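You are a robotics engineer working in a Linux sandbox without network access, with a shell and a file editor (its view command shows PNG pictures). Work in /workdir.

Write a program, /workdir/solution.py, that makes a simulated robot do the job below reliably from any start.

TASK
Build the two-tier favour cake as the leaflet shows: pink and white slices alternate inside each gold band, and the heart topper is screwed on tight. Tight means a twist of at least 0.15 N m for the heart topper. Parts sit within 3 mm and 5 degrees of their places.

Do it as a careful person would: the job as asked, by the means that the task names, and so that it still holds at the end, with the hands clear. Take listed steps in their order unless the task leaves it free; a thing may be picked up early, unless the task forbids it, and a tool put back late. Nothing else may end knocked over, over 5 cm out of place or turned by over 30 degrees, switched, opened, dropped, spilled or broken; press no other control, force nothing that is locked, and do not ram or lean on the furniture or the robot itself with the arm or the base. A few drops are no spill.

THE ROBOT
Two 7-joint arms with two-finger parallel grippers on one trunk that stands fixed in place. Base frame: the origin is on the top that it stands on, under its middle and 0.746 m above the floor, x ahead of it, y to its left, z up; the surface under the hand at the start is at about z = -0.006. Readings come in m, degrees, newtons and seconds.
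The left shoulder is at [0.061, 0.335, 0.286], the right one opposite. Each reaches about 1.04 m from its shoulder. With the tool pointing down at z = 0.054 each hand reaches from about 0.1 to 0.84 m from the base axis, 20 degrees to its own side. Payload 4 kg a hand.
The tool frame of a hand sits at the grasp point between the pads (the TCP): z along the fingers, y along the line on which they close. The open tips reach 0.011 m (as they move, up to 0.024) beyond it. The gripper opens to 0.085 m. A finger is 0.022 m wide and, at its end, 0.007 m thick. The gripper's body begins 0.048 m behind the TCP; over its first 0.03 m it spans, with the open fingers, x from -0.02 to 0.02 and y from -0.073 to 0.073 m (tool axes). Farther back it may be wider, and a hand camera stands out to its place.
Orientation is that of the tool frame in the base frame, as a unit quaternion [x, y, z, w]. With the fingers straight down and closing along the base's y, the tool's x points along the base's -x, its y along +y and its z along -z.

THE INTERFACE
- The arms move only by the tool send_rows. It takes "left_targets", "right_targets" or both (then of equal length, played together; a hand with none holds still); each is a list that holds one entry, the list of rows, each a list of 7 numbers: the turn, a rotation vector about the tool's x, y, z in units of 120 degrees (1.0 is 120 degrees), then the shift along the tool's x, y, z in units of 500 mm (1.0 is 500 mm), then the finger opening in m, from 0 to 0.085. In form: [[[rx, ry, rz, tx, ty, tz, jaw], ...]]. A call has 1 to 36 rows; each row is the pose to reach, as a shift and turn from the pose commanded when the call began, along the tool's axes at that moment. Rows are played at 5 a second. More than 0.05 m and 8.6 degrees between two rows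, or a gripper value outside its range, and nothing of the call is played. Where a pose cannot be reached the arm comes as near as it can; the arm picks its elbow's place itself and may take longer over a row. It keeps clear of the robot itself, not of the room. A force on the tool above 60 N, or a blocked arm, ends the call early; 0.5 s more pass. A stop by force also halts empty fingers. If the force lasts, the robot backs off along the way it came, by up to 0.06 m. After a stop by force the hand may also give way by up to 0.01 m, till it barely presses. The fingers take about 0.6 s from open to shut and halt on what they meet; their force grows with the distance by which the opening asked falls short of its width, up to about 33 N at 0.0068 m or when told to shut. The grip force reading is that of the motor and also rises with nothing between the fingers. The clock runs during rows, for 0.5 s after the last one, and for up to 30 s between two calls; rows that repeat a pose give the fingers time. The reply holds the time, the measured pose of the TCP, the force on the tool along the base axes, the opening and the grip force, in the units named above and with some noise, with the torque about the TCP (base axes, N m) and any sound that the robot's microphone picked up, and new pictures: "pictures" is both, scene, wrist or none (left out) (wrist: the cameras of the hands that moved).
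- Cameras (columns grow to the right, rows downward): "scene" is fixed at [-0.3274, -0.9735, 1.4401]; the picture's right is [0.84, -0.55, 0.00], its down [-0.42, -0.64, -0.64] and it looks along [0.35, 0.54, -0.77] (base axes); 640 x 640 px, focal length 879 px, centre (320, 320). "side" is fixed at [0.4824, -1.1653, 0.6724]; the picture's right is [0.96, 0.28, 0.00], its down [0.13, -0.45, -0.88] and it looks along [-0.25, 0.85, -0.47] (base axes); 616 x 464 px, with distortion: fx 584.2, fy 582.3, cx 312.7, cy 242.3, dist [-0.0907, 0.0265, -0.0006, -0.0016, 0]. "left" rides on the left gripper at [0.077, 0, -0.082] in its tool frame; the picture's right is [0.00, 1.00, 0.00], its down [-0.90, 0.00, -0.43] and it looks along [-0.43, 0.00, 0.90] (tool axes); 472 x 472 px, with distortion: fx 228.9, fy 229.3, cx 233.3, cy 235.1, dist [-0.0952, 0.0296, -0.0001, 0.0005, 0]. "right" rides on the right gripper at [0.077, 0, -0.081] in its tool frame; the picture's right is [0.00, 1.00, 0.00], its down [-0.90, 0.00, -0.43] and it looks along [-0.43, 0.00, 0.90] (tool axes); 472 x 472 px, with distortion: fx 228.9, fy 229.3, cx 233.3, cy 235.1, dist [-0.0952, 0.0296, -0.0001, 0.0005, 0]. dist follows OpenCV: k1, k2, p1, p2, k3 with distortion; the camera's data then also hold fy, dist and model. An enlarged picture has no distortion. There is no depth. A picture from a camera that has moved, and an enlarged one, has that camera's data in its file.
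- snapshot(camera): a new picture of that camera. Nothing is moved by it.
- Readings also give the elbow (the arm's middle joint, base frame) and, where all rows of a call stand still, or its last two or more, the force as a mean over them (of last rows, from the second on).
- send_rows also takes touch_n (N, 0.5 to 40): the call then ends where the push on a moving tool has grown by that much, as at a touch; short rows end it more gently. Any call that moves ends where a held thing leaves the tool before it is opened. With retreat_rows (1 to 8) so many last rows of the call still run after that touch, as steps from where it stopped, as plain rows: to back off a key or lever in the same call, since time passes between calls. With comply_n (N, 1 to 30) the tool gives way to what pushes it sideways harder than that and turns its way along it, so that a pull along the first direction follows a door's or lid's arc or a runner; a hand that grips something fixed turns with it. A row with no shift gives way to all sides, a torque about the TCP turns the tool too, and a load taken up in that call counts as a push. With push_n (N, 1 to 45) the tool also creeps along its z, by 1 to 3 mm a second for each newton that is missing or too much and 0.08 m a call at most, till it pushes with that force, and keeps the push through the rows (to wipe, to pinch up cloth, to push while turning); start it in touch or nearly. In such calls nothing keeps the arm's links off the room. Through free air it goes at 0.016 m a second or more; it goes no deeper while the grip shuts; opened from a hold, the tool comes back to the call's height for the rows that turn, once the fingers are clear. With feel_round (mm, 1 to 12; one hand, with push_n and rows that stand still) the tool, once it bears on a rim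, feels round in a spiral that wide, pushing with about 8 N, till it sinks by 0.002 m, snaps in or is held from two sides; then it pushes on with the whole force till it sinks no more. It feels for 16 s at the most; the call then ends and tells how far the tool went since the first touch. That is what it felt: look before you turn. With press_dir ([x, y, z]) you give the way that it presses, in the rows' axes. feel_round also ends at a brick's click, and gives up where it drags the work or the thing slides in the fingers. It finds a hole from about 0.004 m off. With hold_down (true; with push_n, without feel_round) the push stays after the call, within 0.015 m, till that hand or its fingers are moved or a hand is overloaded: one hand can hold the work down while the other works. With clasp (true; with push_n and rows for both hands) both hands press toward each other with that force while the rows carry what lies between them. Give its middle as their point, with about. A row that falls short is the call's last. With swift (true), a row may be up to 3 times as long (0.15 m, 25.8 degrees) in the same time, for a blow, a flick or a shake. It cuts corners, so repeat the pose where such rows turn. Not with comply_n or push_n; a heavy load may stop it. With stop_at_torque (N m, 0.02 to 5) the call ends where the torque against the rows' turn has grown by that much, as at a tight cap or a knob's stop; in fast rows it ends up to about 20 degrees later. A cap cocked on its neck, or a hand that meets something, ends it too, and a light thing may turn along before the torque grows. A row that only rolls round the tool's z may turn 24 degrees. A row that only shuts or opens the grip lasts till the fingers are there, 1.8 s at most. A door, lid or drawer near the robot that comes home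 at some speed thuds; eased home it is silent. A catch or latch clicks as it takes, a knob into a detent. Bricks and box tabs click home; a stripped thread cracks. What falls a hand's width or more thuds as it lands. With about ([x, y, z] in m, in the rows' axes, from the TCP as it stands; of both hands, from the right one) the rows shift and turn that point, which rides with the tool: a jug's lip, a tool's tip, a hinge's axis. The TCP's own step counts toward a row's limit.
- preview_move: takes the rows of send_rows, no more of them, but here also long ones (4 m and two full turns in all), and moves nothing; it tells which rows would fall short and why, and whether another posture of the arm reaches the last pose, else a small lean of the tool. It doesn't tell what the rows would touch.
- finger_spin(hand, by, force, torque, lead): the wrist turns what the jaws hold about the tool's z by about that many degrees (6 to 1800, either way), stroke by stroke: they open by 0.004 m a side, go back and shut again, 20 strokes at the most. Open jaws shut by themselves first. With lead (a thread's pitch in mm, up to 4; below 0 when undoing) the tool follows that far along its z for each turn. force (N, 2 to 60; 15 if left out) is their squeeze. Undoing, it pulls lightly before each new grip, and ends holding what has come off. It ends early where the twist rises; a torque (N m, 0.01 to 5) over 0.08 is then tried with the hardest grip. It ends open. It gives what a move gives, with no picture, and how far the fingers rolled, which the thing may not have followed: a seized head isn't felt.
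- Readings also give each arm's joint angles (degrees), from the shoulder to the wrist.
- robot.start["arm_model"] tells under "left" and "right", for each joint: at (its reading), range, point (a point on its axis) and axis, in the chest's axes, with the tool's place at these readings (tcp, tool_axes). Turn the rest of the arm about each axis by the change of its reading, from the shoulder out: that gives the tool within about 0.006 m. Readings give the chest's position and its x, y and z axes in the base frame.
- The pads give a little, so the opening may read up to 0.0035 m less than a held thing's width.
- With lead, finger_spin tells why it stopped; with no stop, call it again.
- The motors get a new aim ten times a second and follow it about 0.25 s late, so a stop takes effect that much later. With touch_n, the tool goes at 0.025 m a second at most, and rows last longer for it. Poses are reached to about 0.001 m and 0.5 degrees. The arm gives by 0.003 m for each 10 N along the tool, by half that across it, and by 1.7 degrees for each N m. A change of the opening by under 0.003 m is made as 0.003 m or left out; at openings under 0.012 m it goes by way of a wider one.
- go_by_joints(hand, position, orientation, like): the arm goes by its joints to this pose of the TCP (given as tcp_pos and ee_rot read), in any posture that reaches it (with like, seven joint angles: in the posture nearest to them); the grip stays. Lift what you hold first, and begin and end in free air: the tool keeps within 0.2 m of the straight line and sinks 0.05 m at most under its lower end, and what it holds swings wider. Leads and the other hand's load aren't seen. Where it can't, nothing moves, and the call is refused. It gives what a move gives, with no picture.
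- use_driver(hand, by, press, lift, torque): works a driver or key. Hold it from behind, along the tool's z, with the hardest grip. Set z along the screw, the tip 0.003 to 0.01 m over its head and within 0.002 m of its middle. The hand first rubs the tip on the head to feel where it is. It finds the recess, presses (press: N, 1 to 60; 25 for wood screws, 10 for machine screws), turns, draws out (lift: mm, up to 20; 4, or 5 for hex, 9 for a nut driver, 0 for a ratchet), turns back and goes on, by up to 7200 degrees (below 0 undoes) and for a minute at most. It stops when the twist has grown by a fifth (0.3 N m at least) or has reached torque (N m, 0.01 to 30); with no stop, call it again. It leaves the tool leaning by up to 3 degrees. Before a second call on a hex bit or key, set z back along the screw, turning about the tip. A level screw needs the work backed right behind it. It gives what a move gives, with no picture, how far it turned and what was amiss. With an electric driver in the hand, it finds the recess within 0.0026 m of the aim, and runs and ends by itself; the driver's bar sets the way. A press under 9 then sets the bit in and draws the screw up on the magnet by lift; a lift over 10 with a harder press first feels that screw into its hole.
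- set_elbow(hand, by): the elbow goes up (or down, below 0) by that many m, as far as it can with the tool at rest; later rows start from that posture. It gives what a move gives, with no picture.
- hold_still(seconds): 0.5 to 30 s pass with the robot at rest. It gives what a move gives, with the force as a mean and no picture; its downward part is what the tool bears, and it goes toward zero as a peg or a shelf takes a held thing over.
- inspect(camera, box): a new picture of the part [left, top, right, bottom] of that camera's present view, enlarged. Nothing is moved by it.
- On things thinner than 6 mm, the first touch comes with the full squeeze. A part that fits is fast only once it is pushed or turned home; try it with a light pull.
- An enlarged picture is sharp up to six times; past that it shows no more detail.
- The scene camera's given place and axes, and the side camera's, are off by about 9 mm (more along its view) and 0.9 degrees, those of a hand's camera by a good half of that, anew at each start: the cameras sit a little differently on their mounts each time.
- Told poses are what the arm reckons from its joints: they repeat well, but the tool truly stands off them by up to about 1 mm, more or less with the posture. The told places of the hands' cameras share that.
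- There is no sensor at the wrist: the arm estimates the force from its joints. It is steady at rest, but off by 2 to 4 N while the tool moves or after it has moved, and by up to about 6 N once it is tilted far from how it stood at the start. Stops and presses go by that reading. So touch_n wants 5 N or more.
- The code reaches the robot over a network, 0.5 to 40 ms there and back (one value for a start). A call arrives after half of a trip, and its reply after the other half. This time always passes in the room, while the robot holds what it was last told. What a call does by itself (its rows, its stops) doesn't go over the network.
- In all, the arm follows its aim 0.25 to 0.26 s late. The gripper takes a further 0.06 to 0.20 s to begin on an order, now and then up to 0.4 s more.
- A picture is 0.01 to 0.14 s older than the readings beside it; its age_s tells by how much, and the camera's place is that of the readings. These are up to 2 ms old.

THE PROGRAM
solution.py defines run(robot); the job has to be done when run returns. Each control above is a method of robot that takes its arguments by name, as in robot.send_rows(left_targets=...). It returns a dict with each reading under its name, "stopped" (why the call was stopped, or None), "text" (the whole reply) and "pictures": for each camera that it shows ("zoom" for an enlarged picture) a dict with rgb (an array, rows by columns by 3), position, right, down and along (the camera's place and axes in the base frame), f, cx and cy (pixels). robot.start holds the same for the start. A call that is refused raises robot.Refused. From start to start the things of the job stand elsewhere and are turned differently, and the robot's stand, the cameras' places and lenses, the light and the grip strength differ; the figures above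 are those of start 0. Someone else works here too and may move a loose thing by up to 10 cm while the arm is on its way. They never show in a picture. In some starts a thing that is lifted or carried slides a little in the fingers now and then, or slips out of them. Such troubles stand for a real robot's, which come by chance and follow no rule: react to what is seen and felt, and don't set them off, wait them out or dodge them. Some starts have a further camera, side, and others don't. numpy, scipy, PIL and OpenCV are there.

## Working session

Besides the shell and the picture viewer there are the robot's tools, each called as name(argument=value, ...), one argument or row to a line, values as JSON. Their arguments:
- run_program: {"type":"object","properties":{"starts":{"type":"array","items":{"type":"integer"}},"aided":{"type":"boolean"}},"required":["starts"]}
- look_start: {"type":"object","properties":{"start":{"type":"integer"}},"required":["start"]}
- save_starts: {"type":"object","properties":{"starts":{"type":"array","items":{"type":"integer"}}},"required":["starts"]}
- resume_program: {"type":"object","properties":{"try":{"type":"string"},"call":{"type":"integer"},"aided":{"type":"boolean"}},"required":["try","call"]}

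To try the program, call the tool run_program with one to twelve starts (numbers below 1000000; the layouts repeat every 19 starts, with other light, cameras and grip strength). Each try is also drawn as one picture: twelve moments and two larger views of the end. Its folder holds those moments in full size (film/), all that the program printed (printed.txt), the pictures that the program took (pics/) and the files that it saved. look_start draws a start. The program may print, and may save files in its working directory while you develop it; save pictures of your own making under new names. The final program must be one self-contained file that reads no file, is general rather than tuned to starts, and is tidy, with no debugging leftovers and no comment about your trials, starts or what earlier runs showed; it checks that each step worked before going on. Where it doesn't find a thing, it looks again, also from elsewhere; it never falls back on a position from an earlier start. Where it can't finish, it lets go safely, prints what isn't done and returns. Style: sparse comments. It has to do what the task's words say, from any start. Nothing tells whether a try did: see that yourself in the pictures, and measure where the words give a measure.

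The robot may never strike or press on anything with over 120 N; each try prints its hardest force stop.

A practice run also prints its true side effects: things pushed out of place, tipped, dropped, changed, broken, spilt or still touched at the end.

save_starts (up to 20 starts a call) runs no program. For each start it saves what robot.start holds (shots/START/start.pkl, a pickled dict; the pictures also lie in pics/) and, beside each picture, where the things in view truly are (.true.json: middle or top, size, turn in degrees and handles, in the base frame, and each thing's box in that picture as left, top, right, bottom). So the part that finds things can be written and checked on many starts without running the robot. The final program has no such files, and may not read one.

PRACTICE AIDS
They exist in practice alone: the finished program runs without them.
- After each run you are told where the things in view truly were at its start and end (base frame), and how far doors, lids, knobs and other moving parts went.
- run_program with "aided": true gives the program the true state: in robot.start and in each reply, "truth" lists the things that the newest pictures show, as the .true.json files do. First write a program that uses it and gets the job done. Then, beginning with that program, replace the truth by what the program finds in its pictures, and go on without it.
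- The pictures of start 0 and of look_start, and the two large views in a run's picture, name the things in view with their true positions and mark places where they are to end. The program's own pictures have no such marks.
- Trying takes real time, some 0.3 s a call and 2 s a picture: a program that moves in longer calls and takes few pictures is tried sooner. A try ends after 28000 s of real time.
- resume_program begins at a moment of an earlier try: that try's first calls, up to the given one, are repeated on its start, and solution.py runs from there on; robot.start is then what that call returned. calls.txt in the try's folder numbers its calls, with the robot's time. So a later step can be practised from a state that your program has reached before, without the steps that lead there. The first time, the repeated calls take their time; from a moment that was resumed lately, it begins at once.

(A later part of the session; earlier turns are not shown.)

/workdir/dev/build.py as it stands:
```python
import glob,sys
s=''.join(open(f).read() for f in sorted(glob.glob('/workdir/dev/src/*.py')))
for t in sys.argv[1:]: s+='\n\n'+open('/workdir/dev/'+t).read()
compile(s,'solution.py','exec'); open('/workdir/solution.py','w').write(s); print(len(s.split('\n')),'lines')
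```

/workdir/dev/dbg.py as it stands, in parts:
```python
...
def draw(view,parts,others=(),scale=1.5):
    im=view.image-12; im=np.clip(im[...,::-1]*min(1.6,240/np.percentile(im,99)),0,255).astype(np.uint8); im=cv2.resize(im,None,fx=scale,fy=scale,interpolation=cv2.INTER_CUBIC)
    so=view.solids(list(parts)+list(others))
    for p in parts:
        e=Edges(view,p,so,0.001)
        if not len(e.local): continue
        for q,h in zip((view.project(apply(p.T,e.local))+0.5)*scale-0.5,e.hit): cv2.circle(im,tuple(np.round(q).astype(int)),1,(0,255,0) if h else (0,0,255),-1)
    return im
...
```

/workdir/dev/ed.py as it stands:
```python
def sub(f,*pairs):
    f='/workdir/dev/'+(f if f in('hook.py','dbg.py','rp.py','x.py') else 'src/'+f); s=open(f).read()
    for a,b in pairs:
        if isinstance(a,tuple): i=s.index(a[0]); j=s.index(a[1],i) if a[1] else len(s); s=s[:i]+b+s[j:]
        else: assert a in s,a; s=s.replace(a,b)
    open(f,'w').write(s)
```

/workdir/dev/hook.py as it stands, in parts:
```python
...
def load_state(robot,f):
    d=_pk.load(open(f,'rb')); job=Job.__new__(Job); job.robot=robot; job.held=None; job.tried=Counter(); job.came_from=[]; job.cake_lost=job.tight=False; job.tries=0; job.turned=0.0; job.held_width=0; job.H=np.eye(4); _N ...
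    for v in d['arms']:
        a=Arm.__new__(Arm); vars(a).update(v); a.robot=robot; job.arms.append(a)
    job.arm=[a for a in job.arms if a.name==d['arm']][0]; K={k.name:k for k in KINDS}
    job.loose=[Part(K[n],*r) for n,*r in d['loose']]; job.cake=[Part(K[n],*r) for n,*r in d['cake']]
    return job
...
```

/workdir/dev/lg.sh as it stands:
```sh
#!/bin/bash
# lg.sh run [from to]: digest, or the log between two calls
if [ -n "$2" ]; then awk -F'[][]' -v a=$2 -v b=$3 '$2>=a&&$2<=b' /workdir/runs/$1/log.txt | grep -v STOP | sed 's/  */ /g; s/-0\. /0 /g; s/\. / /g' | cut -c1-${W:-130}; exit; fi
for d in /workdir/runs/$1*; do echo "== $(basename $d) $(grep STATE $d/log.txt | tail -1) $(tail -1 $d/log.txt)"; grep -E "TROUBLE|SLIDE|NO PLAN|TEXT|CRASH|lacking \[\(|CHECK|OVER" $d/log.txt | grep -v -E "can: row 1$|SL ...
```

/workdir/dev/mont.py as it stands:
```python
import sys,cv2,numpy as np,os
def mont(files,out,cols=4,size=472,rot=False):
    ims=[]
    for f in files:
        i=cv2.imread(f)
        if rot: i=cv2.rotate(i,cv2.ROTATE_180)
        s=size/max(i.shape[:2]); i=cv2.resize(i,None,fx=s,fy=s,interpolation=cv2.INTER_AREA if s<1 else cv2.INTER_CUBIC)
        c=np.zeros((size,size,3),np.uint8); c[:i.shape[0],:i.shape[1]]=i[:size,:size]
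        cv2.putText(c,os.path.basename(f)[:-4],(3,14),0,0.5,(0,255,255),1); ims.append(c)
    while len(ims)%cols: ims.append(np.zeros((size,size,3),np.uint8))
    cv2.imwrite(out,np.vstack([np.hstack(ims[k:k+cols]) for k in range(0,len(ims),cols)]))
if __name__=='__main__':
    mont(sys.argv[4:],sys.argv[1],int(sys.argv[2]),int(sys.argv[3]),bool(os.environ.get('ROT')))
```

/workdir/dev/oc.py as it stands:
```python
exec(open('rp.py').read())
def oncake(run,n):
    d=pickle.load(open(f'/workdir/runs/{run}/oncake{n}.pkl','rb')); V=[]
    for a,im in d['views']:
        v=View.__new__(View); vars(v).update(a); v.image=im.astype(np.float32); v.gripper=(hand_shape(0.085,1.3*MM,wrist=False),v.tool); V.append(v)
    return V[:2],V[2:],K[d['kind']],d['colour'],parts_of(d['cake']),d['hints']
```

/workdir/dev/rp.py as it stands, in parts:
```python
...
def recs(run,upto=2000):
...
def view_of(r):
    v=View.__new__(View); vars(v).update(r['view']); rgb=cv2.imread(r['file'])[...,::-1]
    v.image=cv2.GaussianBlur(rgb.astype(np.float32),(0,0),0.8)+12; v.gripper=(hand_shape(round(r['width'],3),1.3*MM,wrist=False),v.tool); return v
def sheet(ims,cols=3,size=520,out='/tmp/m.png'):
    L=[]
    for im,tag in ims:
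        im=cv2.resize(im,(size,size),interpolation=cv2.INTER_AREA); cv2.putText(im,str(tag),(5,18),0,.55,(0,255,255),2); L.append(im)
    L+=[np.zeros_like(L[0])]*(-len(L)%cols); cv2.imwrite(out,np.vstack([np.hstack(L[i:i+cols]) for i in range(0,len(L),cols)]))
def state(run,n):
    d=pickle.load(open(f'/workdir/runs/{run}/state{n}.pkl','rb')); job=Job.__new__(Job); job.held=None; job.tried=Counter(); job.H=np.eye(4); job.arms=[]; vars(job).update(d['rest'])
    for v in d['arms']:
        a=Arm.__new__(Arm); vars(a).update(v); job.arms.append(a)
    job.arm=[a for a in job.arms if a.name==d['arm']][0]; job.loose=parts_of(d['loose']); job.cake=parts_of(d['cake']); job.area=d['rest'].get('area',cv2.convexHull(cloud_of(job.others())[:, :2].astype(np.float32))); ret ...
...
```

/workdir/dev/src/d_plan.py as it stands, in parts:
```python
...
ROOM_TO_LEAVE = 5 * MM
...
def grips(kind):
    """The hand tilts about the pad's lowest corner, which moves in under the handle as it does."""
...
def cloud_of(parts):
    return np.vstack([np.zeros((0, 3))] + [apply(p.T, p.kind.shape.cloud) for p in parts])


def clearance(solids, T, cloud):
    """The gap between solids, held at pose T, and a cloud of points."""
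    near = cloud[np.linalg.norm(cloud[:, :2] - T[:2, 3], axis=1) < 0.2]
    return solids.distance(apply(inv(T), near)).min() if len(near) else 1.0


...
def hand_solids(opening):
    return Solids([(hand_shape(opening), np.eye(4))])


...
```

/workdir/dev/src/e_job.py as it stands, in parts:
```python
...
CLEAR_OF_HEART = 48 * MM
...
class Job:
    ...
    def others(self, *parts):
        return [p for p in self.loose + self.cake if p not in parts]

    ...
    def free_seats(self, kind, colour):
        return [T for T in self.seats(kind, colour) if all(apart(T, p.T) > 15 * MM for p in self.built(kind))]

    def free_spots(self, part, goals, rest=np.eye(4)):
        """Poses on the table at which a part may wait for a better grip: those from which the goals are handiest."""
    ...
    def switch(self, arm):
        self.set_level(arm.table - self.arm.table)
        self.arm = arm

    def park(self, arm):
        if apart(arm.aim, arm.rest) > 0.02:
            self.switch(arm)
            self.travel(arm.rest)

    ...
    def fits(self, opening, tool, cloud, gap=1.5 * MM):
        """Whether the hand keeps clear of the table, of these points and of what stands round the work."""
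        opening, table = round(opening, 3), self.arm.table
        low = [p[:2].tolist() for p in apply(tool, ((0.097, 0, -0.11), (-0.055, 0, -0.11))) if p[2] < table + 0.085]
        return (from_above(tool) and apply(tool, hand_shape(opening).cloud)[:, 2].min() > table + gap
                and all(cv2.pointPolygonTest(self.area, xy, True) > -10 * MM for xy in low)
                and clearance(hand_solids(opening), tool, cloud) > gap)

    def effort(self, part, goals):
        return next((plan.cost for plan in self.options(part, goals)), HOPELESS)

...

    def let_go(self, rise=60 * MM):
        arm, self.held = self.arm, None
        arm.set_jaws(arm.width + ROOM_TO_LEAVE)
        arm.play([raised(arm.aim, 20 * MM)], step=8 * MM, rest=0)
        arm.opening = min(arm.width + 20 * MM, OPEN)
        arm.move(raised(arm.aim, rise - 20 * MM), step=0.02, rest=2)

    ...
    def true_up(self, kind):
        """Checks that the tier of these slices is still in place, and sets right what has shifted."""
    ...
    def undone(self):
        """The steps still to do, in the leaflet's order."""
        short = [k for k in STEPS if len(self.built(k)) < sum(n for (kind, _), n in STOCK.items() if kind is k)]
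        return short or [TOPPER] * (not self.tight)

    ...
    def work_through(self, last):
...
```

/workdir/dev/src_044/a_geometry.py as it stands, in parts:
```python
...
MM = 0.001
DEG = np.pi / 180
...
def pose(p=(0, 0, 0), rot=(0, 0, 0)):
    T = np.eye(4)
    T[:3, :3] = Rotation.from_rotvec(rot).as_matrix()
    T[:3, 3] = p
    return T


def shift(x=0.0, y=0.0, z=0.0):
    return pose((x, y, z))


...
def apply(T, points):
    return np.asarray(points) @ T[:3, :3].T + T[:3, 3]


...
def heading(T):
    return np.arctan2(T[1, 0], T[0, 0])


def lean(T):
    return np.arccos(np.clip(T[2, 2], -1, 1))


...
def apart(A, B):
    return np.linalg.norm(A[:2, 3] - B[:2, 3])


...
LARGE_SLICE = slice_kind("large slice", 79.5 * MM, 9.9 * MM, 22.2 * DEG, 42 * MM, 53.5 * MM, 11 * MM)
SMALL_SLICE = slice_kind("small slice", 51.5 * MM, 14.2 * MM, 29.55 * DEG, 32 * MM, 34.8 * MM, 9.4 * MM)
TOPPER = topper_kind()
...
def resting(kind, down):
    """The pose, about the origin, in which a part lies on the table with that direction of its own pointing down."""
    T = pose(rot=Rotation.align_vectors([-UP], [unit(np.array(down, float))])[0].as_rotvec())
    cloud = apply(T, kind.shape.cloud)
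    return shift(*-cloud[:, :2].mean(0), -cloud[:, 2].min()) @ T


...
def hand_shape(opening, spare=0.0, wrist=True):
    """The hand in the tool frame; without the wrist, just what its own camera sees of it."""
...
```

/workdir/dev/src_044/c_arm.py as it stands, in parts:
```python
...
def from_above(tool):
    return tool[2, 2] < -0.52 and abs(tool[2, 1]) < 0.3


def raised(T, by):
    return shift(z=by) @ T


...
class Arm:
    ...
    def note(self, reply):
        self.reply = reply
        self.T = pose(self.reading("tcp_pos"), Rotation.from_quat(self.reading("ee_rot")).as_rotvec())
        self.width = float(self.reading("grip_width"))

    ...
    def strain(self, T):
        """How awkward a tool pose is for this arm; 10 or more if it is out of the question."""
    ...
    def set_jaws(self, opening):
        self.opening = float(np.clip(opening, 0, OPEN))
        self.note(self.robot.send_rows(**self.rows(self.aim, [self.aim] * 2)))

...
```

```bash
cd /workdir/dev && cat > t2.py <<'E'
exec(open('oc.py').read())
job=state('045_start76',601); part=job.loose[0]
cloud=cloud_of(job.others(part)); spots=job.free_spots(part,job.free_seats(TOPPER,'red'))
print(job.area[:,0].tolist()[::4]); print([(T[:2,3]*1e3,round(heading(T)/DEG)) for T in spots])
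for g in grips(TOPPER):
    take=part.T@g.G; up=shift(0.3,-0.25,job.arm.table)@g.G
    a,b=180-lean(take)/DEG,180-lean(up)/DEG
    if from_above(take) and from_above(up):
        print('w',round(g.width*1e3),'tilt',round(g.tilt/DEG),'lean take %.0f leave %.0f'%(a,b),'low %.1f'%((apply(take,hand_shape(round(g.width+.011,3)).cloud)[:,2].min()-job.arm.table)*1e3),'%.1f'%((apply(up,hand_shape(round(g.width+.005,3)).cloud)[:,2].min()-job.arm.table)*1e3),job.fits(g.width+.011,take,cloud),[a.strain(take) for a in job.arms])
        print('  ',[(round(min(a.strain(T@g.G) for a in job.arms)),int(job.fits(g.width+.005,T@g.G,cloud))) for T in spots])
E
OMP_NUM_THREADS=1 python t2.py
```

```text
[[0.5066693425178528, 0.09084572643041611], [0.4621252119541168, 0.36482736468315125], [0.06356287002563477, 0.23245464265346527], [0.14347627758979797, -0.35478341579437256], [0.40896108746528625, -0.4036012291908264], [0.4782716631889343, -0.23323547840118408]]
[(array([ 380., -260.]), 0), (array([ 380., -260.]), 30), (array([ 380., -260.]), 60), (array([ 380., -260.]), 90), (array([ 380., -260.]), 120), (array([ 380., -260.]), 150), (array([ 380., -260.]), 180), (array([ 380., -260.]), -150), (array([ 380., -260.]), -120), (array([ 380., -260.]), -90), (array([ 380., -260.]), -60), (array([ 380., -260.]), -30), (array([ 380., -180.]), 0), (array([ 380., -180.]), 30), (array([ 380., -180.]), 60), (array([ 380., -180.]), 90), (array([ 380., -180.]), 120), (array([ 380., -180.]), 150), (array([ 380., -180.]), 180), (array([ 380., -180.]), -150), (array([ 380., -180.]), -120), (array([ 380., -180.]), -90), (array([ 380., -180.]), -60), (array([ 380., -180.]), -30), (array([ 340., -220.]), 90), (array([ 340., -220.]), -90), (array([ 300., -180.]), 0), (array([ 300., -180.]), 30), (array([ 300.,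 -180.]), 60), (array([ 300., -180.]), 90)]
w 34 tilt 54 lean take 54 leave 54 low -11.5 28.4 False [np.float64(4.894522684597611), np.float64(0.0)]
   [(0, 1), (0, 0), (1, 0), (8, 0), (7, 0), (1, 1), (0, 1), (0, 1), (4, 1), (4, 1), (19, 1), (7, 1), (0, 1), (0, 1), (0, 0), (5, 0), (6, 0), (1, 1), (0, 0), (0, 0), (0, 0), (2, 1), (5, 1), (26, 1), (5, 1), (3, 1), (0, 1), (0, 1), (0, 1), (3, 1)]
w 34 tilt -54 lean take 54 leave 54 low -3.9 20.4 False [np.float64(1.5397351753070652), np.float64(0.002678932652906495)]
   [(0, 1), (0, 0), (0, 0), (2, 0), (1, 0), (0, 1), (0, 1), (0, 0), (6, 1), (4, 1), (19, 1), (7, 1), (0, 1), (0, 0), (1, 0), (3, 0), (2, 0), (0, 1), (0, 0), (0, 0), (0, 0), (2, 1), (5, 1), (26, 1), (0, 0), (3, 1), (0, 1), (0, 1), (0, 1), (0, 1)]
w 26 tilt 58 lean take 50 leave 57 low 3.4 2.7 False [np.float64(5.69109608057619), np.float64(0.0)]
   [(0, 1), (0, 0), (1, 0), (9, 0), (7, 0), (1, 1), (0, 1), (0, 0), (4, 1), (4, 1), (21, 1), (1, 1), (0, 1), (0, 1), (0, 0), (6, 0), (7, 0), (1, 1), (0, 0), (0, 0), (0, 0), (2, 1), (6, 1), (30, 1), (5, 1), (3, 1), (0, 1), (0, 1), (0, 1), (3, 1)]
w 26 tilt 54 lean take 54 leave 54 low -3.3 2.7 False [np.float64(5.665798408219533), np.float64(0.0)]
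   [(0, 1), (0, 0), (1, 0), (8, 0), (7, 0), (1, 1), (0, 1), (0, 0), (4, 1), (4, 1), (20, 1), (3, 1), (0, 1), (0, 1), (0, 0), (5, 0), (6, 0), (1, 1), (0, 0), (0, 0), (0, 0), (2, 1), (5, 1), (27, 1), (5, 1), (3, 1), (0, 1), (0, 1), (0, 1), (3, 1)]
w 26 tilt -54 lean take 54 leave 54 low 3.6 -4.7 False [np.float64(2.069654911084702), np.float64(0.0)]
   [(0, 0), (0, 0), (0, 0), (3, 0), (2, 0), (0, 0), (0, 0), (0, 0), (6, 0), (4, 0), (20, 0), (3, 0), (0, 0), (0, 0), (2, 0), (3, 0), (2, 0), (0, 0), (0, 0), (0, 0), (0, 0), (2, 0), (5, 0), (27, 0), (0, 0), (3, 0), (0, 0), (0, 0), (0, 0), (0, 0)]
```

```bash
cd /workdir/dev && ls ../runs/045_start75/dbg | head -20; grep STATE ../runs/045_start75/log.txt | tail -3; cat > t2.py <<'E'
exec(open('oc.py').read())
job=state('045_start76',601); part=job.loose[0]
spots=job.free_spots(part,job.free_seats(TOPPER,'red'))
s2=job.free_spots(part,spots[:8],resting(TOPPER,-part.T[2,:3])); print(len(s2),[round(job.effort(replace(part,T=T),spots[:8]),1) for T in s2[:8]])
job=state('045_start75',127); part=[p for p in job.loose if str(p)=='pink large slice'][0]; part.T=pose((.319,.0959,.0233),np.radians([60.3,-70.3,-43.2])); print(lean(part.T)/DEG)
cloud=cloud_of(job.others(part))
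for g in grips(part.kind):
    take=part.T@g.G
    if from_above(take): print(round(heading(g.G)/DEG),round(g.tilt/DEG),'%.0f'%(180-lean(take)/DEG),[(p.kind.name,round(clearance(hand_solids(round(g.width+.007,3)),take,cloud_of([p]))*1e3,1)) for p in job.cake],end='\n')
E
OMP_NUM_THREADS=1 python t2.py | head -50; python mont.py /tmp/m.png 2 500 $(ls ../runs/045_start75/dbg/*_176.jpg ../runs/045_start75/dbg/*_150.jpg| sed -n '1p;3p')
```

```text
001_081.jpg
002_082.jpg
003_087.jpg
004_089.jpg
005_093.jpg
006_149.jpg
007_150.jpg
008_157.jpg
009_158.jpg
010_161.jpg
011_172.jpg
012_175.jpg
013_176.jpg
014_192.jpg
015_193.jpg
[61] STATE 61 19 2
[104] STATE 104 18 3
[127] STATE 127 17 4
20 [np.float64(4.0), np.float64(4.0), np.float64(4.0), np.float64(4.0), np.float64(4.0), np.float64(4.0), np.float64(4.0), np.float64(4.0)]
89.70509116062158
68 -36 54 [('cake board', np.float64(-6.9)), ('long pillar', np.float64(-6.7)), ('large band', np.float64(5.9)), ('large slice', np.float64(-7.2))]
68 -45 45 [('cake board', np.float64(-6.9)), ('long pillar', np.float64(-6.7)), ('large band', np.float64(11.6)), ('large slice', np.float64(-9.7))]
68 -54 36 [('cake board', np.float64(-6.9)), ('long pillar', np.float64(-6.7)), ('large band', np.float64(14.7)), ('large slice', np.float64(-9.7))]
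68 -72 18 [('cake board', np.float64(-12.8)), ('long pillar', np.float64(-8.4)), ('large band', np.float64(17.9)), ('large slice', np.float64(-4.5))]
68 -90 1 [('cake board', np.float64(-13.1)), ('long pillar', np.float64(-6.8)), ('large band', np.float64(26.2)), ('large slice', np.float64(1.5))]
-112 36 54 [('cake board', np.float64(-6.9)), ('long pillar', np.float64(-6.7)), ('large band', np.float64(5.9)), ('large slice', np.float64(-7.2))]
-112 45 45 [('cake board', np.float64(-6.9)), ('long pillar', np.float64(-6.7)), ('large band', np.float64(11.6)), ('large slice', np.float64(-9.7))]
-112 54 36 [('cake board', np.float64(-6.9)), ('long pillar', np.float64(-6.7)), ('large band', np.float64(14.7)), ('large slice', np.float64(-9.7))]
-112 72 18 [('cake board', np.float64(-12.8)), ('long pillar', np.float64(-8.4)), ('large band', np.float64(17.9)), ('large slice', np.float64(-4.5))]
-112 90 1 [('cake board', np.float64(-13.1)), ('long pillar', np.float64(-6.8)), ('large band', np.float64(26.2)), ('large slice', np.float64(1.5))]
```

View /tmp/m.png

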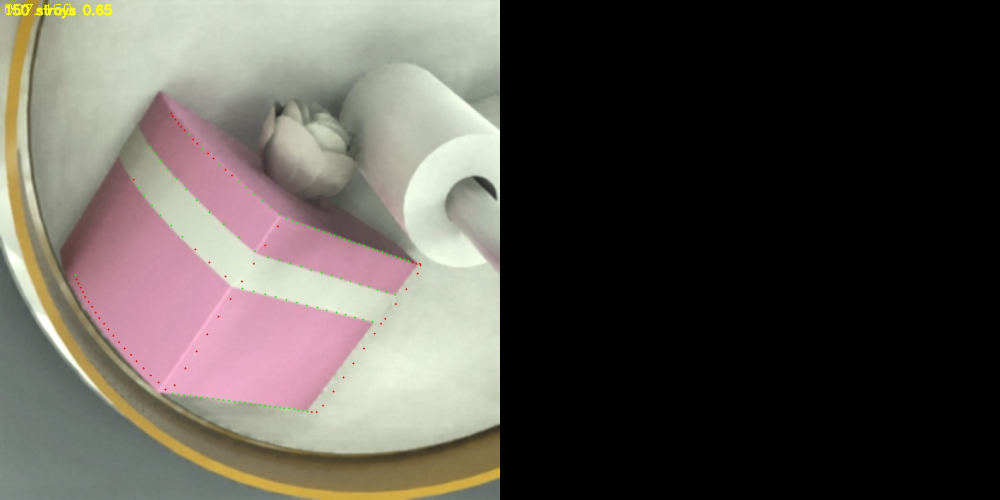

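```bash
cd /workdir/dev && sed -n '80,100p' hook.py; grep -n "_MAX" dbg.py | head; for a in "76 582" "81 447" "78 600"; do set -- $a; grep -E "^ *$2\b" ../runs/045_start$1/calls.txt | cut -c1-150; done; head -3 ../runs/045_start76/calls.txt | cut -c1-150
```

```text
    for v in d['arms']:
        a=Arm.__new__(Arm); vars(a).update(v); a.robot=robot; job.arms.append(a)
    job.arm=[a for a in job.arms if a.name==d['arm']][0]; K={k.name:k for k in KINDS}
    job.loose=[Part(K[n],*r) for n,*r in d['loose']]; job.cake=[Part(K[n],*r) for n,*r in d['cake']]
    return job
_wrap(Job,'add',lambda s,r,*a,**k:save_state(s))
def _sv(s,r):
    for a in s.arms: say(a.name,a.eye[:3,3]*1e3,rotvec(a.eye)*1e3,round(a.table*1e3,1))
    say('lacking',[(k.name,c) for k,c in STOCK if s.lacking(k,c)]); save_state(s)
_wrap(Job,'survey',_sv)
_run=run
def run(robot):
    try: _run(Spy(robot))
    except Trouble as e: print(e)
    except _Limit: print('LIMIT')
    except Exception as e:
        import traceback; say('CRASH',traceback.format_exc()[-900:]); print('CRASH',repr(e)[:100])
    say('END'); say('real',round(_os.stat('log.txt').st_mtime-_T0),'cpu',round(_tm.process_time()))
2:_T0=_tm.time(); _MAX=[1100,5400]
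24:            if _N[0]>_MAX[0] or _os.stat('log.txt').st_mtime-_T0>_MAX[1]: raise _Limit()
582 1025.3 s send_rows
447 1104.6 s send_rows
600 1427.9 s send_rows
1 6.0 s send_rows
2 7.9 s send_rows
3 12.8 s send_rows
```

```bash
cd /workdir/dev && cat > x.py <<'E'
CASES={1025.3:('045_start76',582,0),1104.6:('045_start81',435,1),1427.9:('045_start78',588,1)}
def _run(robot):
    name,n,lost=CASES[min(CASES,key=lambda t:abs(t-robot.start['time_s']))]
    job=load_state(robot,f'/workdir/runs/{name}/state{n}.pkl')
    if lost:
        for a in job.arms: a.note(robot.start); a.aim=a.T; a.opening=a.width
        job.switch(max(job.arms,key=lambda a:apart(a.T,a.rest)))
        job.loose=[p for p in job.loose if p.kind is not job.undone()[0]]
    last=job.undone()[0]; job.work_through(last)
    if last in (LARGE_SLICE,TOPPER): job.true_up(SMALL_SLICE if last is TOPPER else last)
    job.park(job.arm)
E
python build.py dbg.py hook.py x.py
```

```text
1987 lines
```

resume_program(
  try="045_start81",
  call=447,
  aided=true,
)

```text
start 81: the program ran to its end; ended at 1315 s after 106 calls; force stops 0; side effects: none; picture: runs/046_start81/film.png
truly, at the start (base frame, m): cake board middle [0.279, -0.092, 0.069], turned -81.0 degrees; long white pillar middle [0.362, -0.506, 0.026], turned -77.0 degrees; large gold band middle [0.442, -0.294, 0.003], turned -85.0 degrees; silver tier plate middle [0.446, 0.032, 0.004], turned -85.0 degrees; short pink pillar middle [0.238, -0.443, 0.011], turned -69.0 degrees; small gold band middle [0.443, -0.283, 0.002], turned -84.0 degrees; large pink cake slice middle [0.114, -0.033, 0.022], turned -94.0 degrees; large white cake slice middle [0.108, 0.173, 0.022], turned -87.0 degrees; large pink cake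 slice middle [0.199, 0.135, 0.022], turned -84.0 degrees; large white cake slice middle [0.317, 0.07, 0.022], turned -84.0 degrees; large pink cake slice middle [0.279, 0.271, 0.022], turned -97.0 degrees; large white cake slice middle [0.307, 0.156, 0.022], turned -103.0 degrees; large pink cake slice middle [0.407, 0.142, 0.022], turned -84.0 degrees; large white cake slice middle [0.372, 0.27, 0.022], turned -86.0 degrees; small pink cake slice middle [0.149, -0.267, 0.017], turned -69.0 degrees; small white cake slice middle [0.118, -0.163, 0.017], turned -106.0 degrees
truly, at the end (base frame, m): cake board middle [0.279, -0.092, 0.069], turned -81.0 degrees; long white pillar middle [0.279, -0.091, 0.043], turned -62.0 degrees; large gold band middle [0.278, -0.092, 0.016], turned 10.0 degrees; silver tier plate middle [0.448, 0.032, 0.004], turned -85.0 degrees; short pink pillar middle [0.238, -0.443, 0.011], turned -69.0 degrees; small gold band middle [0.443, -0.283, 0.002], turned -84.0 degrees; large pink cake slice middle [0.282, -0.139, 0.039], turned -175.0 degrees; large white cake slice middle [0.243, -0.061, 0.039], turned 49.0 degrees; large pink cake slice middle [0.275, -0.046, 0.039], turned 5.0 degrees; large white cake slice middle [0.309, -0.056, 0.039], turned -40.0 degrees; large pink cake slice middle [0.325, -0.088, 0.039], turned -85.0 degrees; large white cake slice middle [0.314, -0.122, 0.039], turned -131.0 degrees; large pink cake slice middle [0.232, -0.096, 0.039], turned 94.0 degrees; large white cake slice middle [0.25, -0.126, 0.039], turned 139.0 degrees; small pink cake slice middle [0.149, -0.267, 0.017], turned -69.0 degrees; small white cake slice middle [0.118, -0.163, 0.017], turned -106.0 degrees
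```

resume_program(
  try="045_start78",
  call=600,
  aided=true,
)

```text
start 78: the program ran to its end; ended at 1624 s after 90 calls; force stops 0; side effects: none; picture: runs/047_start78/film.png
truly, at the start (base frame, m): cake board middle [0.255, 0.029, 0.074], turned -84.0 degrees; long white pillar middle [0.464, -0.319, 0.03], turned -108.0 degrees; large gold band middle [0.416, -0.174, 0.007], turned -91.0 degrees; silver tier plate middle [0.451, 0.151, 0.009], turned -83.0 degrees; short pink pillar middle [0.383, -0.296, 0.015], turned -64.0 degrees; small gold band middle [0.402, -0.191, 0.006], turned -87.0 degrees; large pink cake slice middle [0.168, 0.178, 0.026], turned -103.0 degrees; large white cake slice middle [0.195, 0.398, 0.026], turned -78.0 degrees; large pink cake slice middle [0.205, 0.287, 0.026], turned -87.0 degrees; large white cake slice middle [0.304, 0.181, 0.026], turned -93.0 degrees; large pink cake slice middle [0.3, 0.405, 0.026], turned -100.0 degrees; large white cake slice middle [0.293, 0.267, 0.026], turned -83.0 degrees; large pink cake slice middle [0.424, 0.279, 0.026], turned -81.0 degrees; large white cake slice middle [0.407, 0.381, 0.026], turned -64.0 degrees; small pink cake slice middle [0.131, -0.172, 0.021], turned -59.0 degrees; small white cake slice middle [0.102, -0.017, 0.021], turned -81.0 degrees
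truly, at the end (base frame, m): cake board middle [0.254, 0.029, 0.074], turned -84.0 degrees; long white pillar middle [0.254, 0.029, 0.047], turned -55.0 degrees; large gold band middle [0.256, 0.029, 0.021], turned 7.0 degrees; silver tier plate middle [0.254, 0.028, 0.092], turned 67.0 degrees; short pink pillar middle [0.254, 0.028, 0.121], turned -108.0 degrees; small gold band middle [0.254, 0.028, 0.093], turned -30.0 degrees; large pink cake slice middle [0.303, 0.031, 0.043], turned -89.0 degrees; large white cake slice middle [0.223, -0.005, 0.043], turned 137.0 degrees; large pink cake slice middle [0.208, 0.028, 0.043], turned 91.0 degrees; large white cake slice middle [0.221, 0.061, 0.043], turned 47.0 degrees; large pink cake slice middle [0.253, 0.076, 0.043], turned 2.0 degrees; large white cake slice middle [0.29, -0.003, 0.043], turned -134.0 degrees; large pink cake slice middle [0.257, -0.018, 0.043], turned -178.0 degrees; large white cake slice middle [0.288, 0.063, 0.043], turned -44.0 degrees; small pink cake slice middle [0.131, -0.172, 0.021], turned -59.0 degrees; small white cake slice middle [0.102, -0.017, 0.021], turned -81.0 degrees
```

resume_program(
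  try="045_start76",
  call=582,
  aided=true,
)

```text
start 76: the program ran to its end; ended at 1347 s after 158 calls; force stops 0; side effects: none; picture: runs/048_start76/film.png
truly, at the start (base frame, m): cake board middle [0.271, -0.012, 0.07], turned -93.0 degrees; long white pillar middle [0.398, -0.397, 0.027], turned -64.0 degrees; large gold band middle [0.394, -0.233, 0.004], turned -93.0 degrees; silver tier plate middle [0.444, 0.09, 0.005], turned -93.0 degrees; short pink pillar middle [0.15, -0.344, 0.012], turned -72.0 degrees; small gold band middle [0.374, -0.227, 0.003], turned -83.0 degrees; large pink cake slice middle [0.229, 0.135, 0.023], turned -99.0 degrees; large white cake slice middle [0.096, 0.223, 0.023], turned -97.0 degrees; large pink cake slice middle [0.213, 0.246, 0.023], turned -58.0 degrees; large white cake slice middle [0.321, 0.133, 0.023], turned -96.0 degrees; large pink cake slice middle [0.245, 0.369, 0.023], turned -114.0 degrees; large white cake slice middle [0.327, 0.267, 0.023], turned -90.0 degrees; large pink cake slice middle [0.446, 0.227, 0.023], turned -95.0 degrees; large white cake slice middle [0.433, 0.345, 0.023], turned -74.0 degrees; small pink cake slice middle [0.078, -0.138, 0.018], turned -102.0 degrees; small white cake slice middle [0.189, -0.156, 0.018], turned -77.0 degrees
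truly, at the end (base frame, m): cake board middle [0.271, -0.011, 0.07], turned -93.0 degrees; long white pillar middle [0.271, -0.012, 0.044], turned -69.0 degrees; large gold band middle [0.272, -0.01, 0.017], turned -20.0 degrees; silver tier plate middle [0.271, -0.011, 0.088], turned 55.0 degrees; short pink pillar middle [0.271, -0.011, 0.118], turned -70.0 degrees; small gold band middle [0.271, -0.01, 0.09], turned -35.0 degrees; large pink cake slice middle [0.269, -0.059, 0.04], turned 177.0 degrees; large white cake slice middle [0.307, 0.019, 0.04], turned -48.0 degrees; large pink cake slice middle [0.275, 0.035, 0.04], turned -3.0 degrees; large white cake slice middle [0.241, 0.022, 0.04], turned 42.0 degrees; large pink cake slice middle [0.225, -0.01, 0.04], turned 87.0 degrees; large white cake slice middle [0.238, -0.043, 0.04], turned 132.0 degrees; large pink cake slice middle [0.318, -0.014, 0.04], turned -93.0 degrees; large white cake slice middle [0.303, -0.047, 0.04], turned -138.0 degrees; small pink cake slice middle [0.253, -0.039, 0.108], turned 147.0 degrees; small white cake slice middle [0.29, 0.016, 0.108], turned -33.0 degrees
no grip was found for the heart topper
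```

```bash
cd /workdir/dev; ./lg.sh 048_start76 582 800 | grep -E "PLAN|TROUBLE|STATE|CHECK|jaws 0|measure" | head -70
```

```text
[582] NO PLAN red heart topper [ 340 -202.2]
[583] PLAN red heart topper right from [ 340 -202.2] to [ 340 -177.8 11.1] -180 facing 90 tilt 90 cost 4.0
[586] measure red heart topper at [ 338.7 -200.7 11.4] d [-1.3 1.5 0.3] [0.8 0.2 0.5] m 0.95 s 1.00
[588] measure red heart topper at [ 338.6 -200.4 11.7] d [-0.1 0.3 0.3] [-0.6 -0.2 0 ] m 0.91 s 0.97
[590] jaws 0.0 26.9 43.6 [2.5 0.7 0.9]
[601] STATE 601 1 20
[603] PLAN red heart topper right from [ 340 -177.8] to [ 380 -140 -6.5] 0 facing 90 tilt 58 cost 4.0
[606] measure red heart topper at [ 340.5 -178.1 11.1] d [ 0.5 -0.3 0 ] [-0.1 -0.1 0.2] m 1.00 s 0.94
[608] measure red heart topper at [ 340.6 -177.9 11.2] d [0.1 0.2 0 ] [ 0 0 -0.] m 0.98 s 0.89
[610] jaws 0.0 26.9 44.1 [ 1.9 -3.5 5.2]
[621] STATE 621 1 20
[623] PLAN red heart topper right from [ 380 -140.] to [271.1 -12.4 135.6] -3 facing 0 tilt 0 cost 0.0
[628] TROUBLE the red heart topper has been moved
[634] CHECK stray red heart topper [ 347.2 -181.4 11.4] [ -19.5 136 -100.2] 0.99
[634] CHECK stray red heart topper [ 347.2 -181.4 11.4] [ -19.5 136 -100.2] 0.99
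[635] PLAN red heart topper right from [ 347.2 -181.4] to [ 380 -220 -6.5] 0 facing 90 tilt 58 cost 4.4
[639] measure red heart topper at [ 347.1 -182.4 11.1] d [-0.1 -1 -0.3] [0.3 0.3 0.2] m 0.99 s 0.94
[641] measure red heart topper at [ 347.3 -182.4 11.1] d [ 0.2 0 0 ] [ 0 0 -0.] m 1.00 s 0.89
[643] jaws 0.0 26.9 43.1 [-0.5 -2.9 6.3]
[654] STATE 654 1 20
[656] PLAN red heart topper right from [ 380 -220.] to [271.1 -12.4 135.6] -3 facing 0 tilt 0 cost 0.4
[661] TROUBLE the red heart topper has been moved
[670] CHECK stray red heart topper [ 364.2 -253.3 11.6] [ -13.3 -139.9 102.6] 0.96
[670] CHECK stray red heart topper [ 364.3 -253.3 11.1] [ -13.4 -139.8 102.8] 0.96
[670] CHECK stray red heart topper [ 364.1 -253.4 12 ] [ -13 -139.9 102.4] 0.95
[671] PLAN red heart topper right from [ 364.2 -253.3] to [ 400 -300 -6.5] -150 facing 90 tilt 58 cost 4.8
[675] measure red heart topper at [ 363.7 -254.4 11.2] d [-0.5 -1.1 -0.4] [0.1 0.3 0.1] m 0.99 s 0.94
[677] measure red heart topper at [ 363.5 -254.5 11.4] d [-0.2 -0.1 0.2] [ 0 0 -0.] m 0.98 s 0.89
[679] jaws 0.0 26.9 43.6 [ 0.1 -2.3 6.2]
[689] STATE 689 1 20
[691] PLAN red heart topper right from [ 400 -300.] to [271.1 -12.4 135.6] 117 facing 180 tilt 0 cost 0.0
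[696] TROUBLE the red heart topper has been moved
[703] CHECK stray red heart topper [ 393.3 -252.2 11.7] [-106 -21 15.1] 0.99
[703] CHECK stray red heart topper [ 393.2 -252.3 12 ] [-106.1 -21 15.1] 0.99
[703] CHECK stray red heart topper [ 393.2 -252.5 12.4] [-105.8 -26.9 11.1] 0.61
[703] NO PLAN red heart topper [ 393.3 -252.2]
[704] PLAN red heart topper right from [ 393.3 -252.2] to [ 389 -199.2 11.1] -30 facing 90 tilt 72 cost 4.0
[707] measure red heart topper at [ 392.5 -252.3 11.7] d [-0.8 0 0 ] [-0.1 0.1 0 ] m 0.94 s 0.96
[709] measure red heart topper at [ 392.7 -252.3 11.7] d [0.2 0 0 ] [-0.2 0.1 0 ] m 0.98 s 0.92
[711] jaws 0.0 26.9 44.2 [0.7 4.7 0.8]
[721] STATE 721 1 20
[722] PLAN red heart topper right from [ 389 -199.2] to [ 380 -260 -6.5] 180 facing 90 tilt 58 cost 5.3
[725] measure red heart topper at [ 389.6 -198.9 11.1] d [ 0.6 0.3 0 ] [0 0 0.1] m 0.98 s 0.94
[727] measure red heart topper at [ 389.5 -198.5 11 ] d [-0.1 0.4 0 ] [ 0.2 0.1 -0.1] m 0.96 s 0.89
[729] jaws 0.0 26.9 43.9 [ 2.7 2.1 -0.6]
[740] STATE 740 1 20
[740] TROUBLE no grip was found for the heart topper
```

```bash
cd /workdir/dev && ./lg.sh 048_start76 608 621; ./lg.sh 048_start76 642 654;  ./lg.sh 048_start76 728 740; ls ../runs/048_start76/film | head -20; cat > t5.py <<'E'
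exec(open('rp.py').read())
ims=[]
for r in recs('048_start76'):
    if r['who']=='measure_held' and 605<r['n']<660: ims.append((draw(view_of(r),r['parts']),r['n']))
sheet(ims,4,400)
E
python t5.py
```

```text
[608] measure red heart topper at [ 340.6 -177.9 11.2] d [0.1 0.2 0 ] [ 0 0 -0.] m 0.98 s 0.89
[609] guarded False err [0 0 0.] [ 1.6 -3.5 5.5]
[610] jaws 0.0 26.9 44.1 [ 1.9 -3.5 5.2]
[612] held red heart topper d [ 0.2 0.1 -0.1] [0.1 0 0.2] m 1.00 s 0.69 
[616] held red heart topper d [0 0 0.] [0.1 0.1 0.1] m 1.00 s 0.69 
[617] guarded False err [ 0.2 0.6 -0.2] [ 0.3 -2.6 5.8]
[618] guarded False err [ 0.1 -0.1 1.9] [-0.5 -2.6 10.9]
[619] jaws 31.9 31.5 0.0 [-0.3 -2 5.3]
[621] STATE 621 1 20
[642] guarded False err [-0.3 -0.1 -0.2] [-0.7 -2.9 6.1]
[643] jaws 0.0 26.9 43.1 [-0.5 -2.9 6.3]
[645] held red heart topper d [ 0 0.4 -0.1] [-0.2 0 0.1] m 1.00 s 0.70 
[649] held red heart topper d [0 0 0.] [-0.1 0.1 0 ] m 0.98 s 0.70 
[650] guarded False err [-0.4 0.3 0.5] [ 0 -4 6.]
[651] guarded True err [-0.2 -0.3 2.3] [-0.2 -4.1 6.5]
[652] jaws 31.9 31.5 0.0 [-0.3 -4 6 ]
[654] STATE 654 1 20
[728] guarded False err [0 -0.5 -0.1] [ 2.5 2.1 -0.8]
[729] jaws 0.0 26.9 43.9 [ 2.7 2.1 -0.6]
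[731] held red heart topper d [-0.1 0.5 -0.2] [-0.1 0 -0.1] m 1.00 s 0.69 
[735] held red heart topper d [0 0 0.] [0 0 -0.] m 0.98 s 0.69 
[736] guarded False err [-0.1 0.2 -0.2] [ 3.6 3.5 -1.1]
[737] guarded True err [-0.3 -0.1 2.2] [ 4.4 3.2 -0.4]
[738] jaws 31.9 31.9 0.0 [ 4.5 3 -0.9]
[740] STATE 740 1 20
[740] TROUBLE no grip was found for the heart topper
[740] END
[740] real 1104 cpu 25
00_0s.png
01_60s.png
02_119s.png
03_158s.png
04_224s.png
05_318s.png
06_440s.png
07_608s.png
08_841s.png
09_984s.png
10_1153s.png
11_1347s.png
```

View /tmp/m.png

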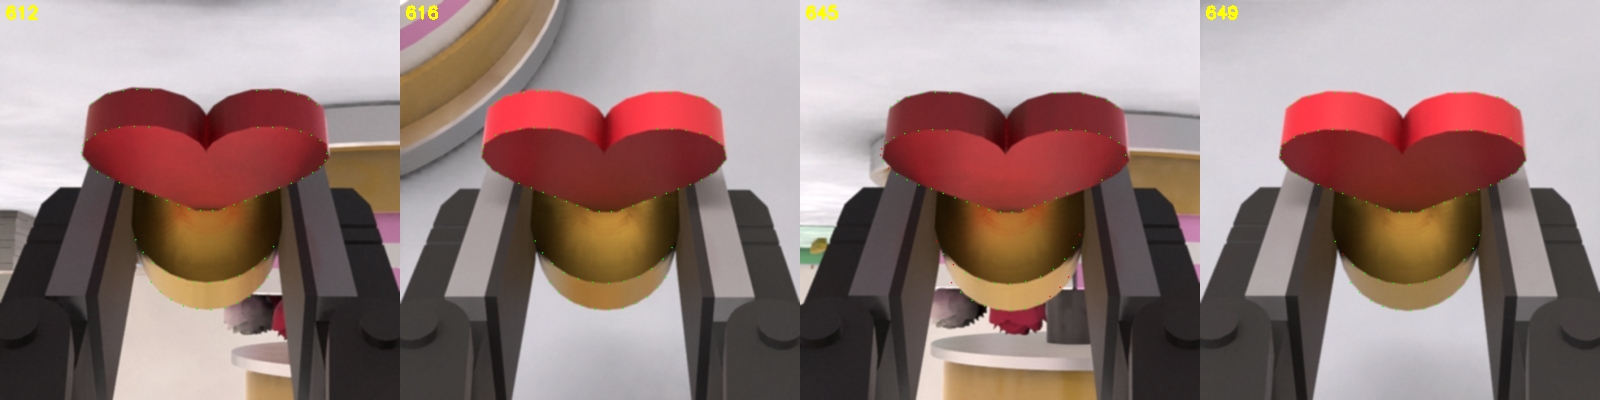

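```bash
cd /workdir/dev && grep -n "let_go(" src/e_job.py; cat > e1.py <<'E'
exec(open('ed.py').read())
sub('e_job.py',('''    def let_go(self, rise=60 * MM):
        arm, self.held = self.arm, None
        arm.set_jaws(arm.width + ROOM_TO_LEAVE)
''','''    def let_go(self):
        arm, part, self.held = self.arm, self.held, None
        arm.set_jaws(CLEAR_OF_HEART if part and part.kind is TOPPER else arm.width + ROOM_TO_LEAVE)
'''),("raised(arm.aim, rise - 20 * MM)","raised(arm.aim, 40 * MM)"))
E
python e1.py; python build.py dbg.py hook.py x.py
```

```text
415:    def let_go(self, rise=60 * MM):
506:                return self.let_go()
555:        self.let_go()
607:        self.let_go()
717:            self.let_go()
1987 lines
```

resume_program(
  try="045_start76",
  call=582,
  aided=true,
)

```text
start 76: the program ran to its end; ended at 1281 s after 120 calls; force stops 0; side effects: none; picture: runs/049_start76/film.png
truly, at the start (base frame, m): cake board middle [0.271, -0.012, 0.07], turned -93.0 degrees; long white pillar middle [0.398, -0.397, 0.027], turned -64.0 degrees; large gold band middle [0.394, -0.233, 0.004], turned -93.0 degrees; silver tier plate middle [0.444, 0.09, 0.005], turned -93.0 degrees; short pink pillar middle [0.15, -0.344, 0.012], turned -72.0 degrees; small gold band middle [0.374, -0.227, 0.003], turned -83.0 degrees; large pink cake slice middle [0.229, 0.135, 0.023], turned -99.0 degrees; large white cake slice middle [0.096, 0.223, 0.023], turned -97.0 degrees; large pink cake slice middle [0.213, 0.246, 0.023], turned -58.0 degrees; large white cake slice middle [0.321, 0.133, 0.023], turned -96.0 degrees; large pink cake slice middle [0.245, 0.369, 0.023], turned -114.0 degrees; large white cake slice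 middle [0.327, 0.267, 0.023], turned -90.0 degrees; large pink cake slice middle [0.446, 0.227, 0.023], turned -95.0 degrees; large white cake slice middle [0.433, 0.345, 0.023], turned -74.0 degrees; small pink cake slice middle [0.078, -0.138, 0.018], turned -102.0 degrees; small white cake slice middle [0.189, -0.156, 0.018], turned -77.0 degrees
truly, at the end (base frame, m): cake board middle [0.27, -0.011, 0.07], turned -89.0 degrees; large gold band middle [0.271, -0.01, 0.017], turned -16.0 degrees; silver tier plate middle [0.271, -0.011, 0.088], turned 59.0 degrees; short pink pillar middle [0.27, -0.011, 0.117], turned -67.0 degrees; small gold band middle [0.27, -0.01, 0.09], turned -31.0 degrees; large pink cake slice middle [0.272, -0.058, 0.04], turned -179.0 degrees; large white cake slice middle [0.304, 0.022, 0.04], turned -44.0 degrees; large pink cake slice middle [0.271, 0.035, 0.04], turned 1.0 degrees; large white cake slice middle [0.238, 0.02, 0.04], turned 46.0 degrees; large pink cake slice middle [0.224, -0.012, 0.04], turned 91.0 degrees; large white cake slice middle [0.239, -0.045, 0.04], turned 136.0 degrees; large pink cake slice middle [0.317, -0.011, 0.04], turned -89.0 degrees; large white cake slice middle [0.305, -0.044, 0.04], turned -134.0 degrees; small pink cake slice middle [0.255, -0.039, 0.108], turned 151.0 degrees; small white cake slice middle [0.287, 0.018, 0.108], turned -29.0 degrees; small pink cake slice middle [0.305, -0.01, 0.108], turned -89.0 degrees
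```

```bash
cd /workdir/dev && ./lg.sh 045_start81 186 345 | grep -E "PLAN|TROUBLE|STATE|CHECK|measure " | head -50; grep -E "reseated|nudged" ../runs/045*/log.txt;  ./lg.sh 045_start78 300 320 | head -24
```

```text
[187] CHECK RELEASE white large slice row 16 [ 84.7 117.4 246.2]
[187] TROUBLE the left hand did not get there (released)
[201] PLAN white large slice right from [361.2 49.5] to [ 243.2 -133.4 9.8] -131 facing 180 tilt -10 cost 0.9
[204] measure white large slice at [361.7 49.5 -4.9] d [ 0.6 -0.1 1.4] [ 0 0 0.] m 0.45 s 1.00
[204] TROUBLE the white large slice is not where it was
[213] PLAN pink large slice left from [205.7 135.9] to [274 -38.7 10 ] 94 facing 180 tilt 10 cost 0.9
[217] measure pink large slice at [205.7 136 -6.9] d [0 0 0.3] [0 0 0.] m 0.98 s 0.91
[219] measure pink large slice at [205.9 136.1 -6.7] d [0.2 0.1 0.2] [ 0 0 -0.2] m 0.94 s 0.70
[233] measure pink large slice at [274 -38.3 9.8] d [ 0.2 -0.2 0.1] [ 0 0 0.5] m 0.99 s 0.82
[233] STATE 233 15 6
[234] PLAN white large slice left from [362.8 50.7] to [ 243 -132.9 9.7] -131 facing 0 tilt 0 cost 0.9
[237] measure white large slice at [361.7 49.8 -6.5] d [-1.1 -0.9 0.7] [0 0 -0.5] m 0.55 s 0.99
[239] measure white large slice at [362 49.9 -6.5] d [0.3 0.1 0 ] [0 0 0.4] m 0.41 s 0.87
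[239] TROUBLE the white large slice is not where it was
[251] PLAN white large slice right from [361 49.7] to [ 243 -132.9 9.5] -131 facing 180 tilt -10 cost 0.9
[254] measure white large slice at [361.8 49.4 -5.2] d [ 0.7 -0.2 1.2] [0 0 -0.] m 0.43 s 1.00
[254] TROUBLE the white large slice is not where it was
[267] PLAN pink large slice left from [413.7 143.1] to [224.3 -96.1 9.7] -176 facing 0 tilt 10 cost 0.8
[270] measure pink large slice at [413.2 143.3 -7.2] d [-0.4 0.2 0.1] [0 0 0.1] m 0.98 s 1.00
[272] measure pink large slice at [413.5 143.2 -7 ] d [ 0.3 0 0.1] [0 0 0.] m 0.95 s 0.85
[287] measure pink large slice at [224.3 -96 9.7] d [-0.1 0 0 ] [ 0 0 -0.2] m 0.98 s 0.98
[287] STATE 287 14 7
[288] PLAN white large slice left from [362.9 49.2] to [ 243.1 -132.8 9.7] -131 facing 0 tilt 0 cost 0.9
[291] measure white large slice at [361.6 49.6 -6.3] d [-1.3 0.4 0.4] [0 0 -0.] m 0.59 s 0.99
[293] measure white large slice at [361.7 49.9 -6.5] d [ 0.1 0.2 -0.2] [0 0 -0.1] m 0.41 s 0.87
[293] TROUBLE the white large slice is not where it was
[306] PLAN white large slice right from [361.3 49.2] to [ 243.1 -132.8 9.5] -131 facing 180 tilt -10 cost 0.9
[309] measure white large slice at [361.7 49.3 -5.4] d [0.5 0 1.1] [0 0 0.1] m 0.46 s 1.00
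[309] TROUBLE the white large slice is not where it was
[320] PLAN white large slice right from [362.7 49.5] to [ 243.1 -132.8 9.5] -131 facing 180 tilt 0 cost 0.7
[323] measure white large slice at [362.2 50.1 -3.3] d [-0.5 0.6 3.7] [0 0 -1.5] m 0.64 s 1.00
[325] measure white large slice at [362 49.5 -9.7] d [-0.2 -0.1 -2.7] [ 0 0 -0.2] m 0.62 s 0.77
[339] measure white large slice at [ 244.9 -133.6 9.8] d [ 1.2 -0.2 0.1] [0 0 0.8] m 0.99 s 0.70
[339] STATE 339 13 8
[342] PLAN pink large slice left from [285.5 269.7] to [332.4 -88.3 9.9] 4 facing 0 tilt -10 cost 0.7
[345] measure pink large slice at [285.4 269.6 -7.3] d [-0.1 -0.1 -0.1] [ 0 0 -0.] m 0.96 s 1.00
../runs/045_start80/log.txt:[774] CHECK reseated white small slice
[302] CHECK oncake pink large slice [293.6 67.6 9.3] [0 0 46.6] 0.45
[304] PLAN pink large slice left from [431.2 280.2] to [308.9 30.2 14.7] 2 facing 0 tilt 10 cost 0.4
[307] measure pink large slice at [431.2 280.8 -2.7] d [0 0.6 -0.7] [ 0 0 0.2] m 0.97 s 1.00
[309] measure pink large slice at [431.2 280.7 -2.6] d [-0.1 -0.1 0.1] [0 0 0.] m 0.97 s 0.86
[310] guarded False err [ 0.3 0 0.1] [ 2.4 -1.2 1 ]
[311] jaws 0.0 18.9 29.3 [ 2.4 -1.3 0.9]
[313] held pink large slice d [-0.1 -0.2 -0.1] [0 0 -0.1] m 0.86 s 0.72 
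[314] TROUBLE the left hand did not get there (out of reach)
[316] TROUBLE the left hand did not get there (out of reach)
[318] TROUBLE the left hand did not get there (out of reach)
```

```bash
cd /workdir/dev && awk '$1>=308 && $1<=322' ../runs/045_start78/joints.txt | cut -c1-200 | head -20; ls ../runs/045_start81/dbg | sed -n 1,14p | xargs; python mont.py /tmp/m.png 3 480 ../runs/045_start81/dbg/*_{204,237,239}.jpg
```

```text
308 left [0.4303, 0.2812, 0.085] [1.2, 25.4, -11.2, 127.1, 24.0, 20.1, -41.8]
310 left [0.431, 0.2806, 0.0686] [3.5, 27.8, -8.4, 127.9, 25.6, 16.7, -43.6]
311 left [0.431, 0.2806, 0.0686] [3.5, 27.8, -8.4, 127.9, 25.6, 16.7, -43.6]
312 left [0.4305, 0.2806, 0.0986] [-0.1, 23.6, -12.9, 126.2, 22.2, 22.9, -40.1]
314 left [0.3194, 0.0262, 0.1495] [38.3, 22.5, -23.2, 115.0, 27.1, 41.9, -81.0]
315 left [0.3156, 0.0296, 0.1789] [36.2, 19.4, -25.2, 112.5, 23.0, 47.5, -76.6]
316 left [0.3174, 0.0288, 0.149] [38.5, 22.4, -22.9, 115.0, 26.6, 42.4, -80.4]
317 left [0.3144, 0.0307, 0.1788] [35.1, 19.4, -26.7, 112.7, 23.7, 47.6, -77.3]
318 left [0.3171, 0.0267, 0.1489] [37.0, 22.6, -24.6, 115.1, 26.9, 41.9, -80.3]
319 left [0.3145, 0.0298, 0.1785] [35.0, 19.5, -26.4, 112.6, 23.0, 47.4, -76.1]
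321 left [0.3989, 0.2809, 0.139] [-9.4, 15.7, -23.2, 128.0, 17.7, 29.4, -27.3]
001_156.jpg 002_158.jpg 003_162.jpg 004_164.jpg 005_204.jpg 006_237.jpg 007_239.jpg 008_254.jpg 009_291.jpg 010_293.jpg 011_309.jpg 012_323.jpg 013_325.jpg 014_329.jpg
```

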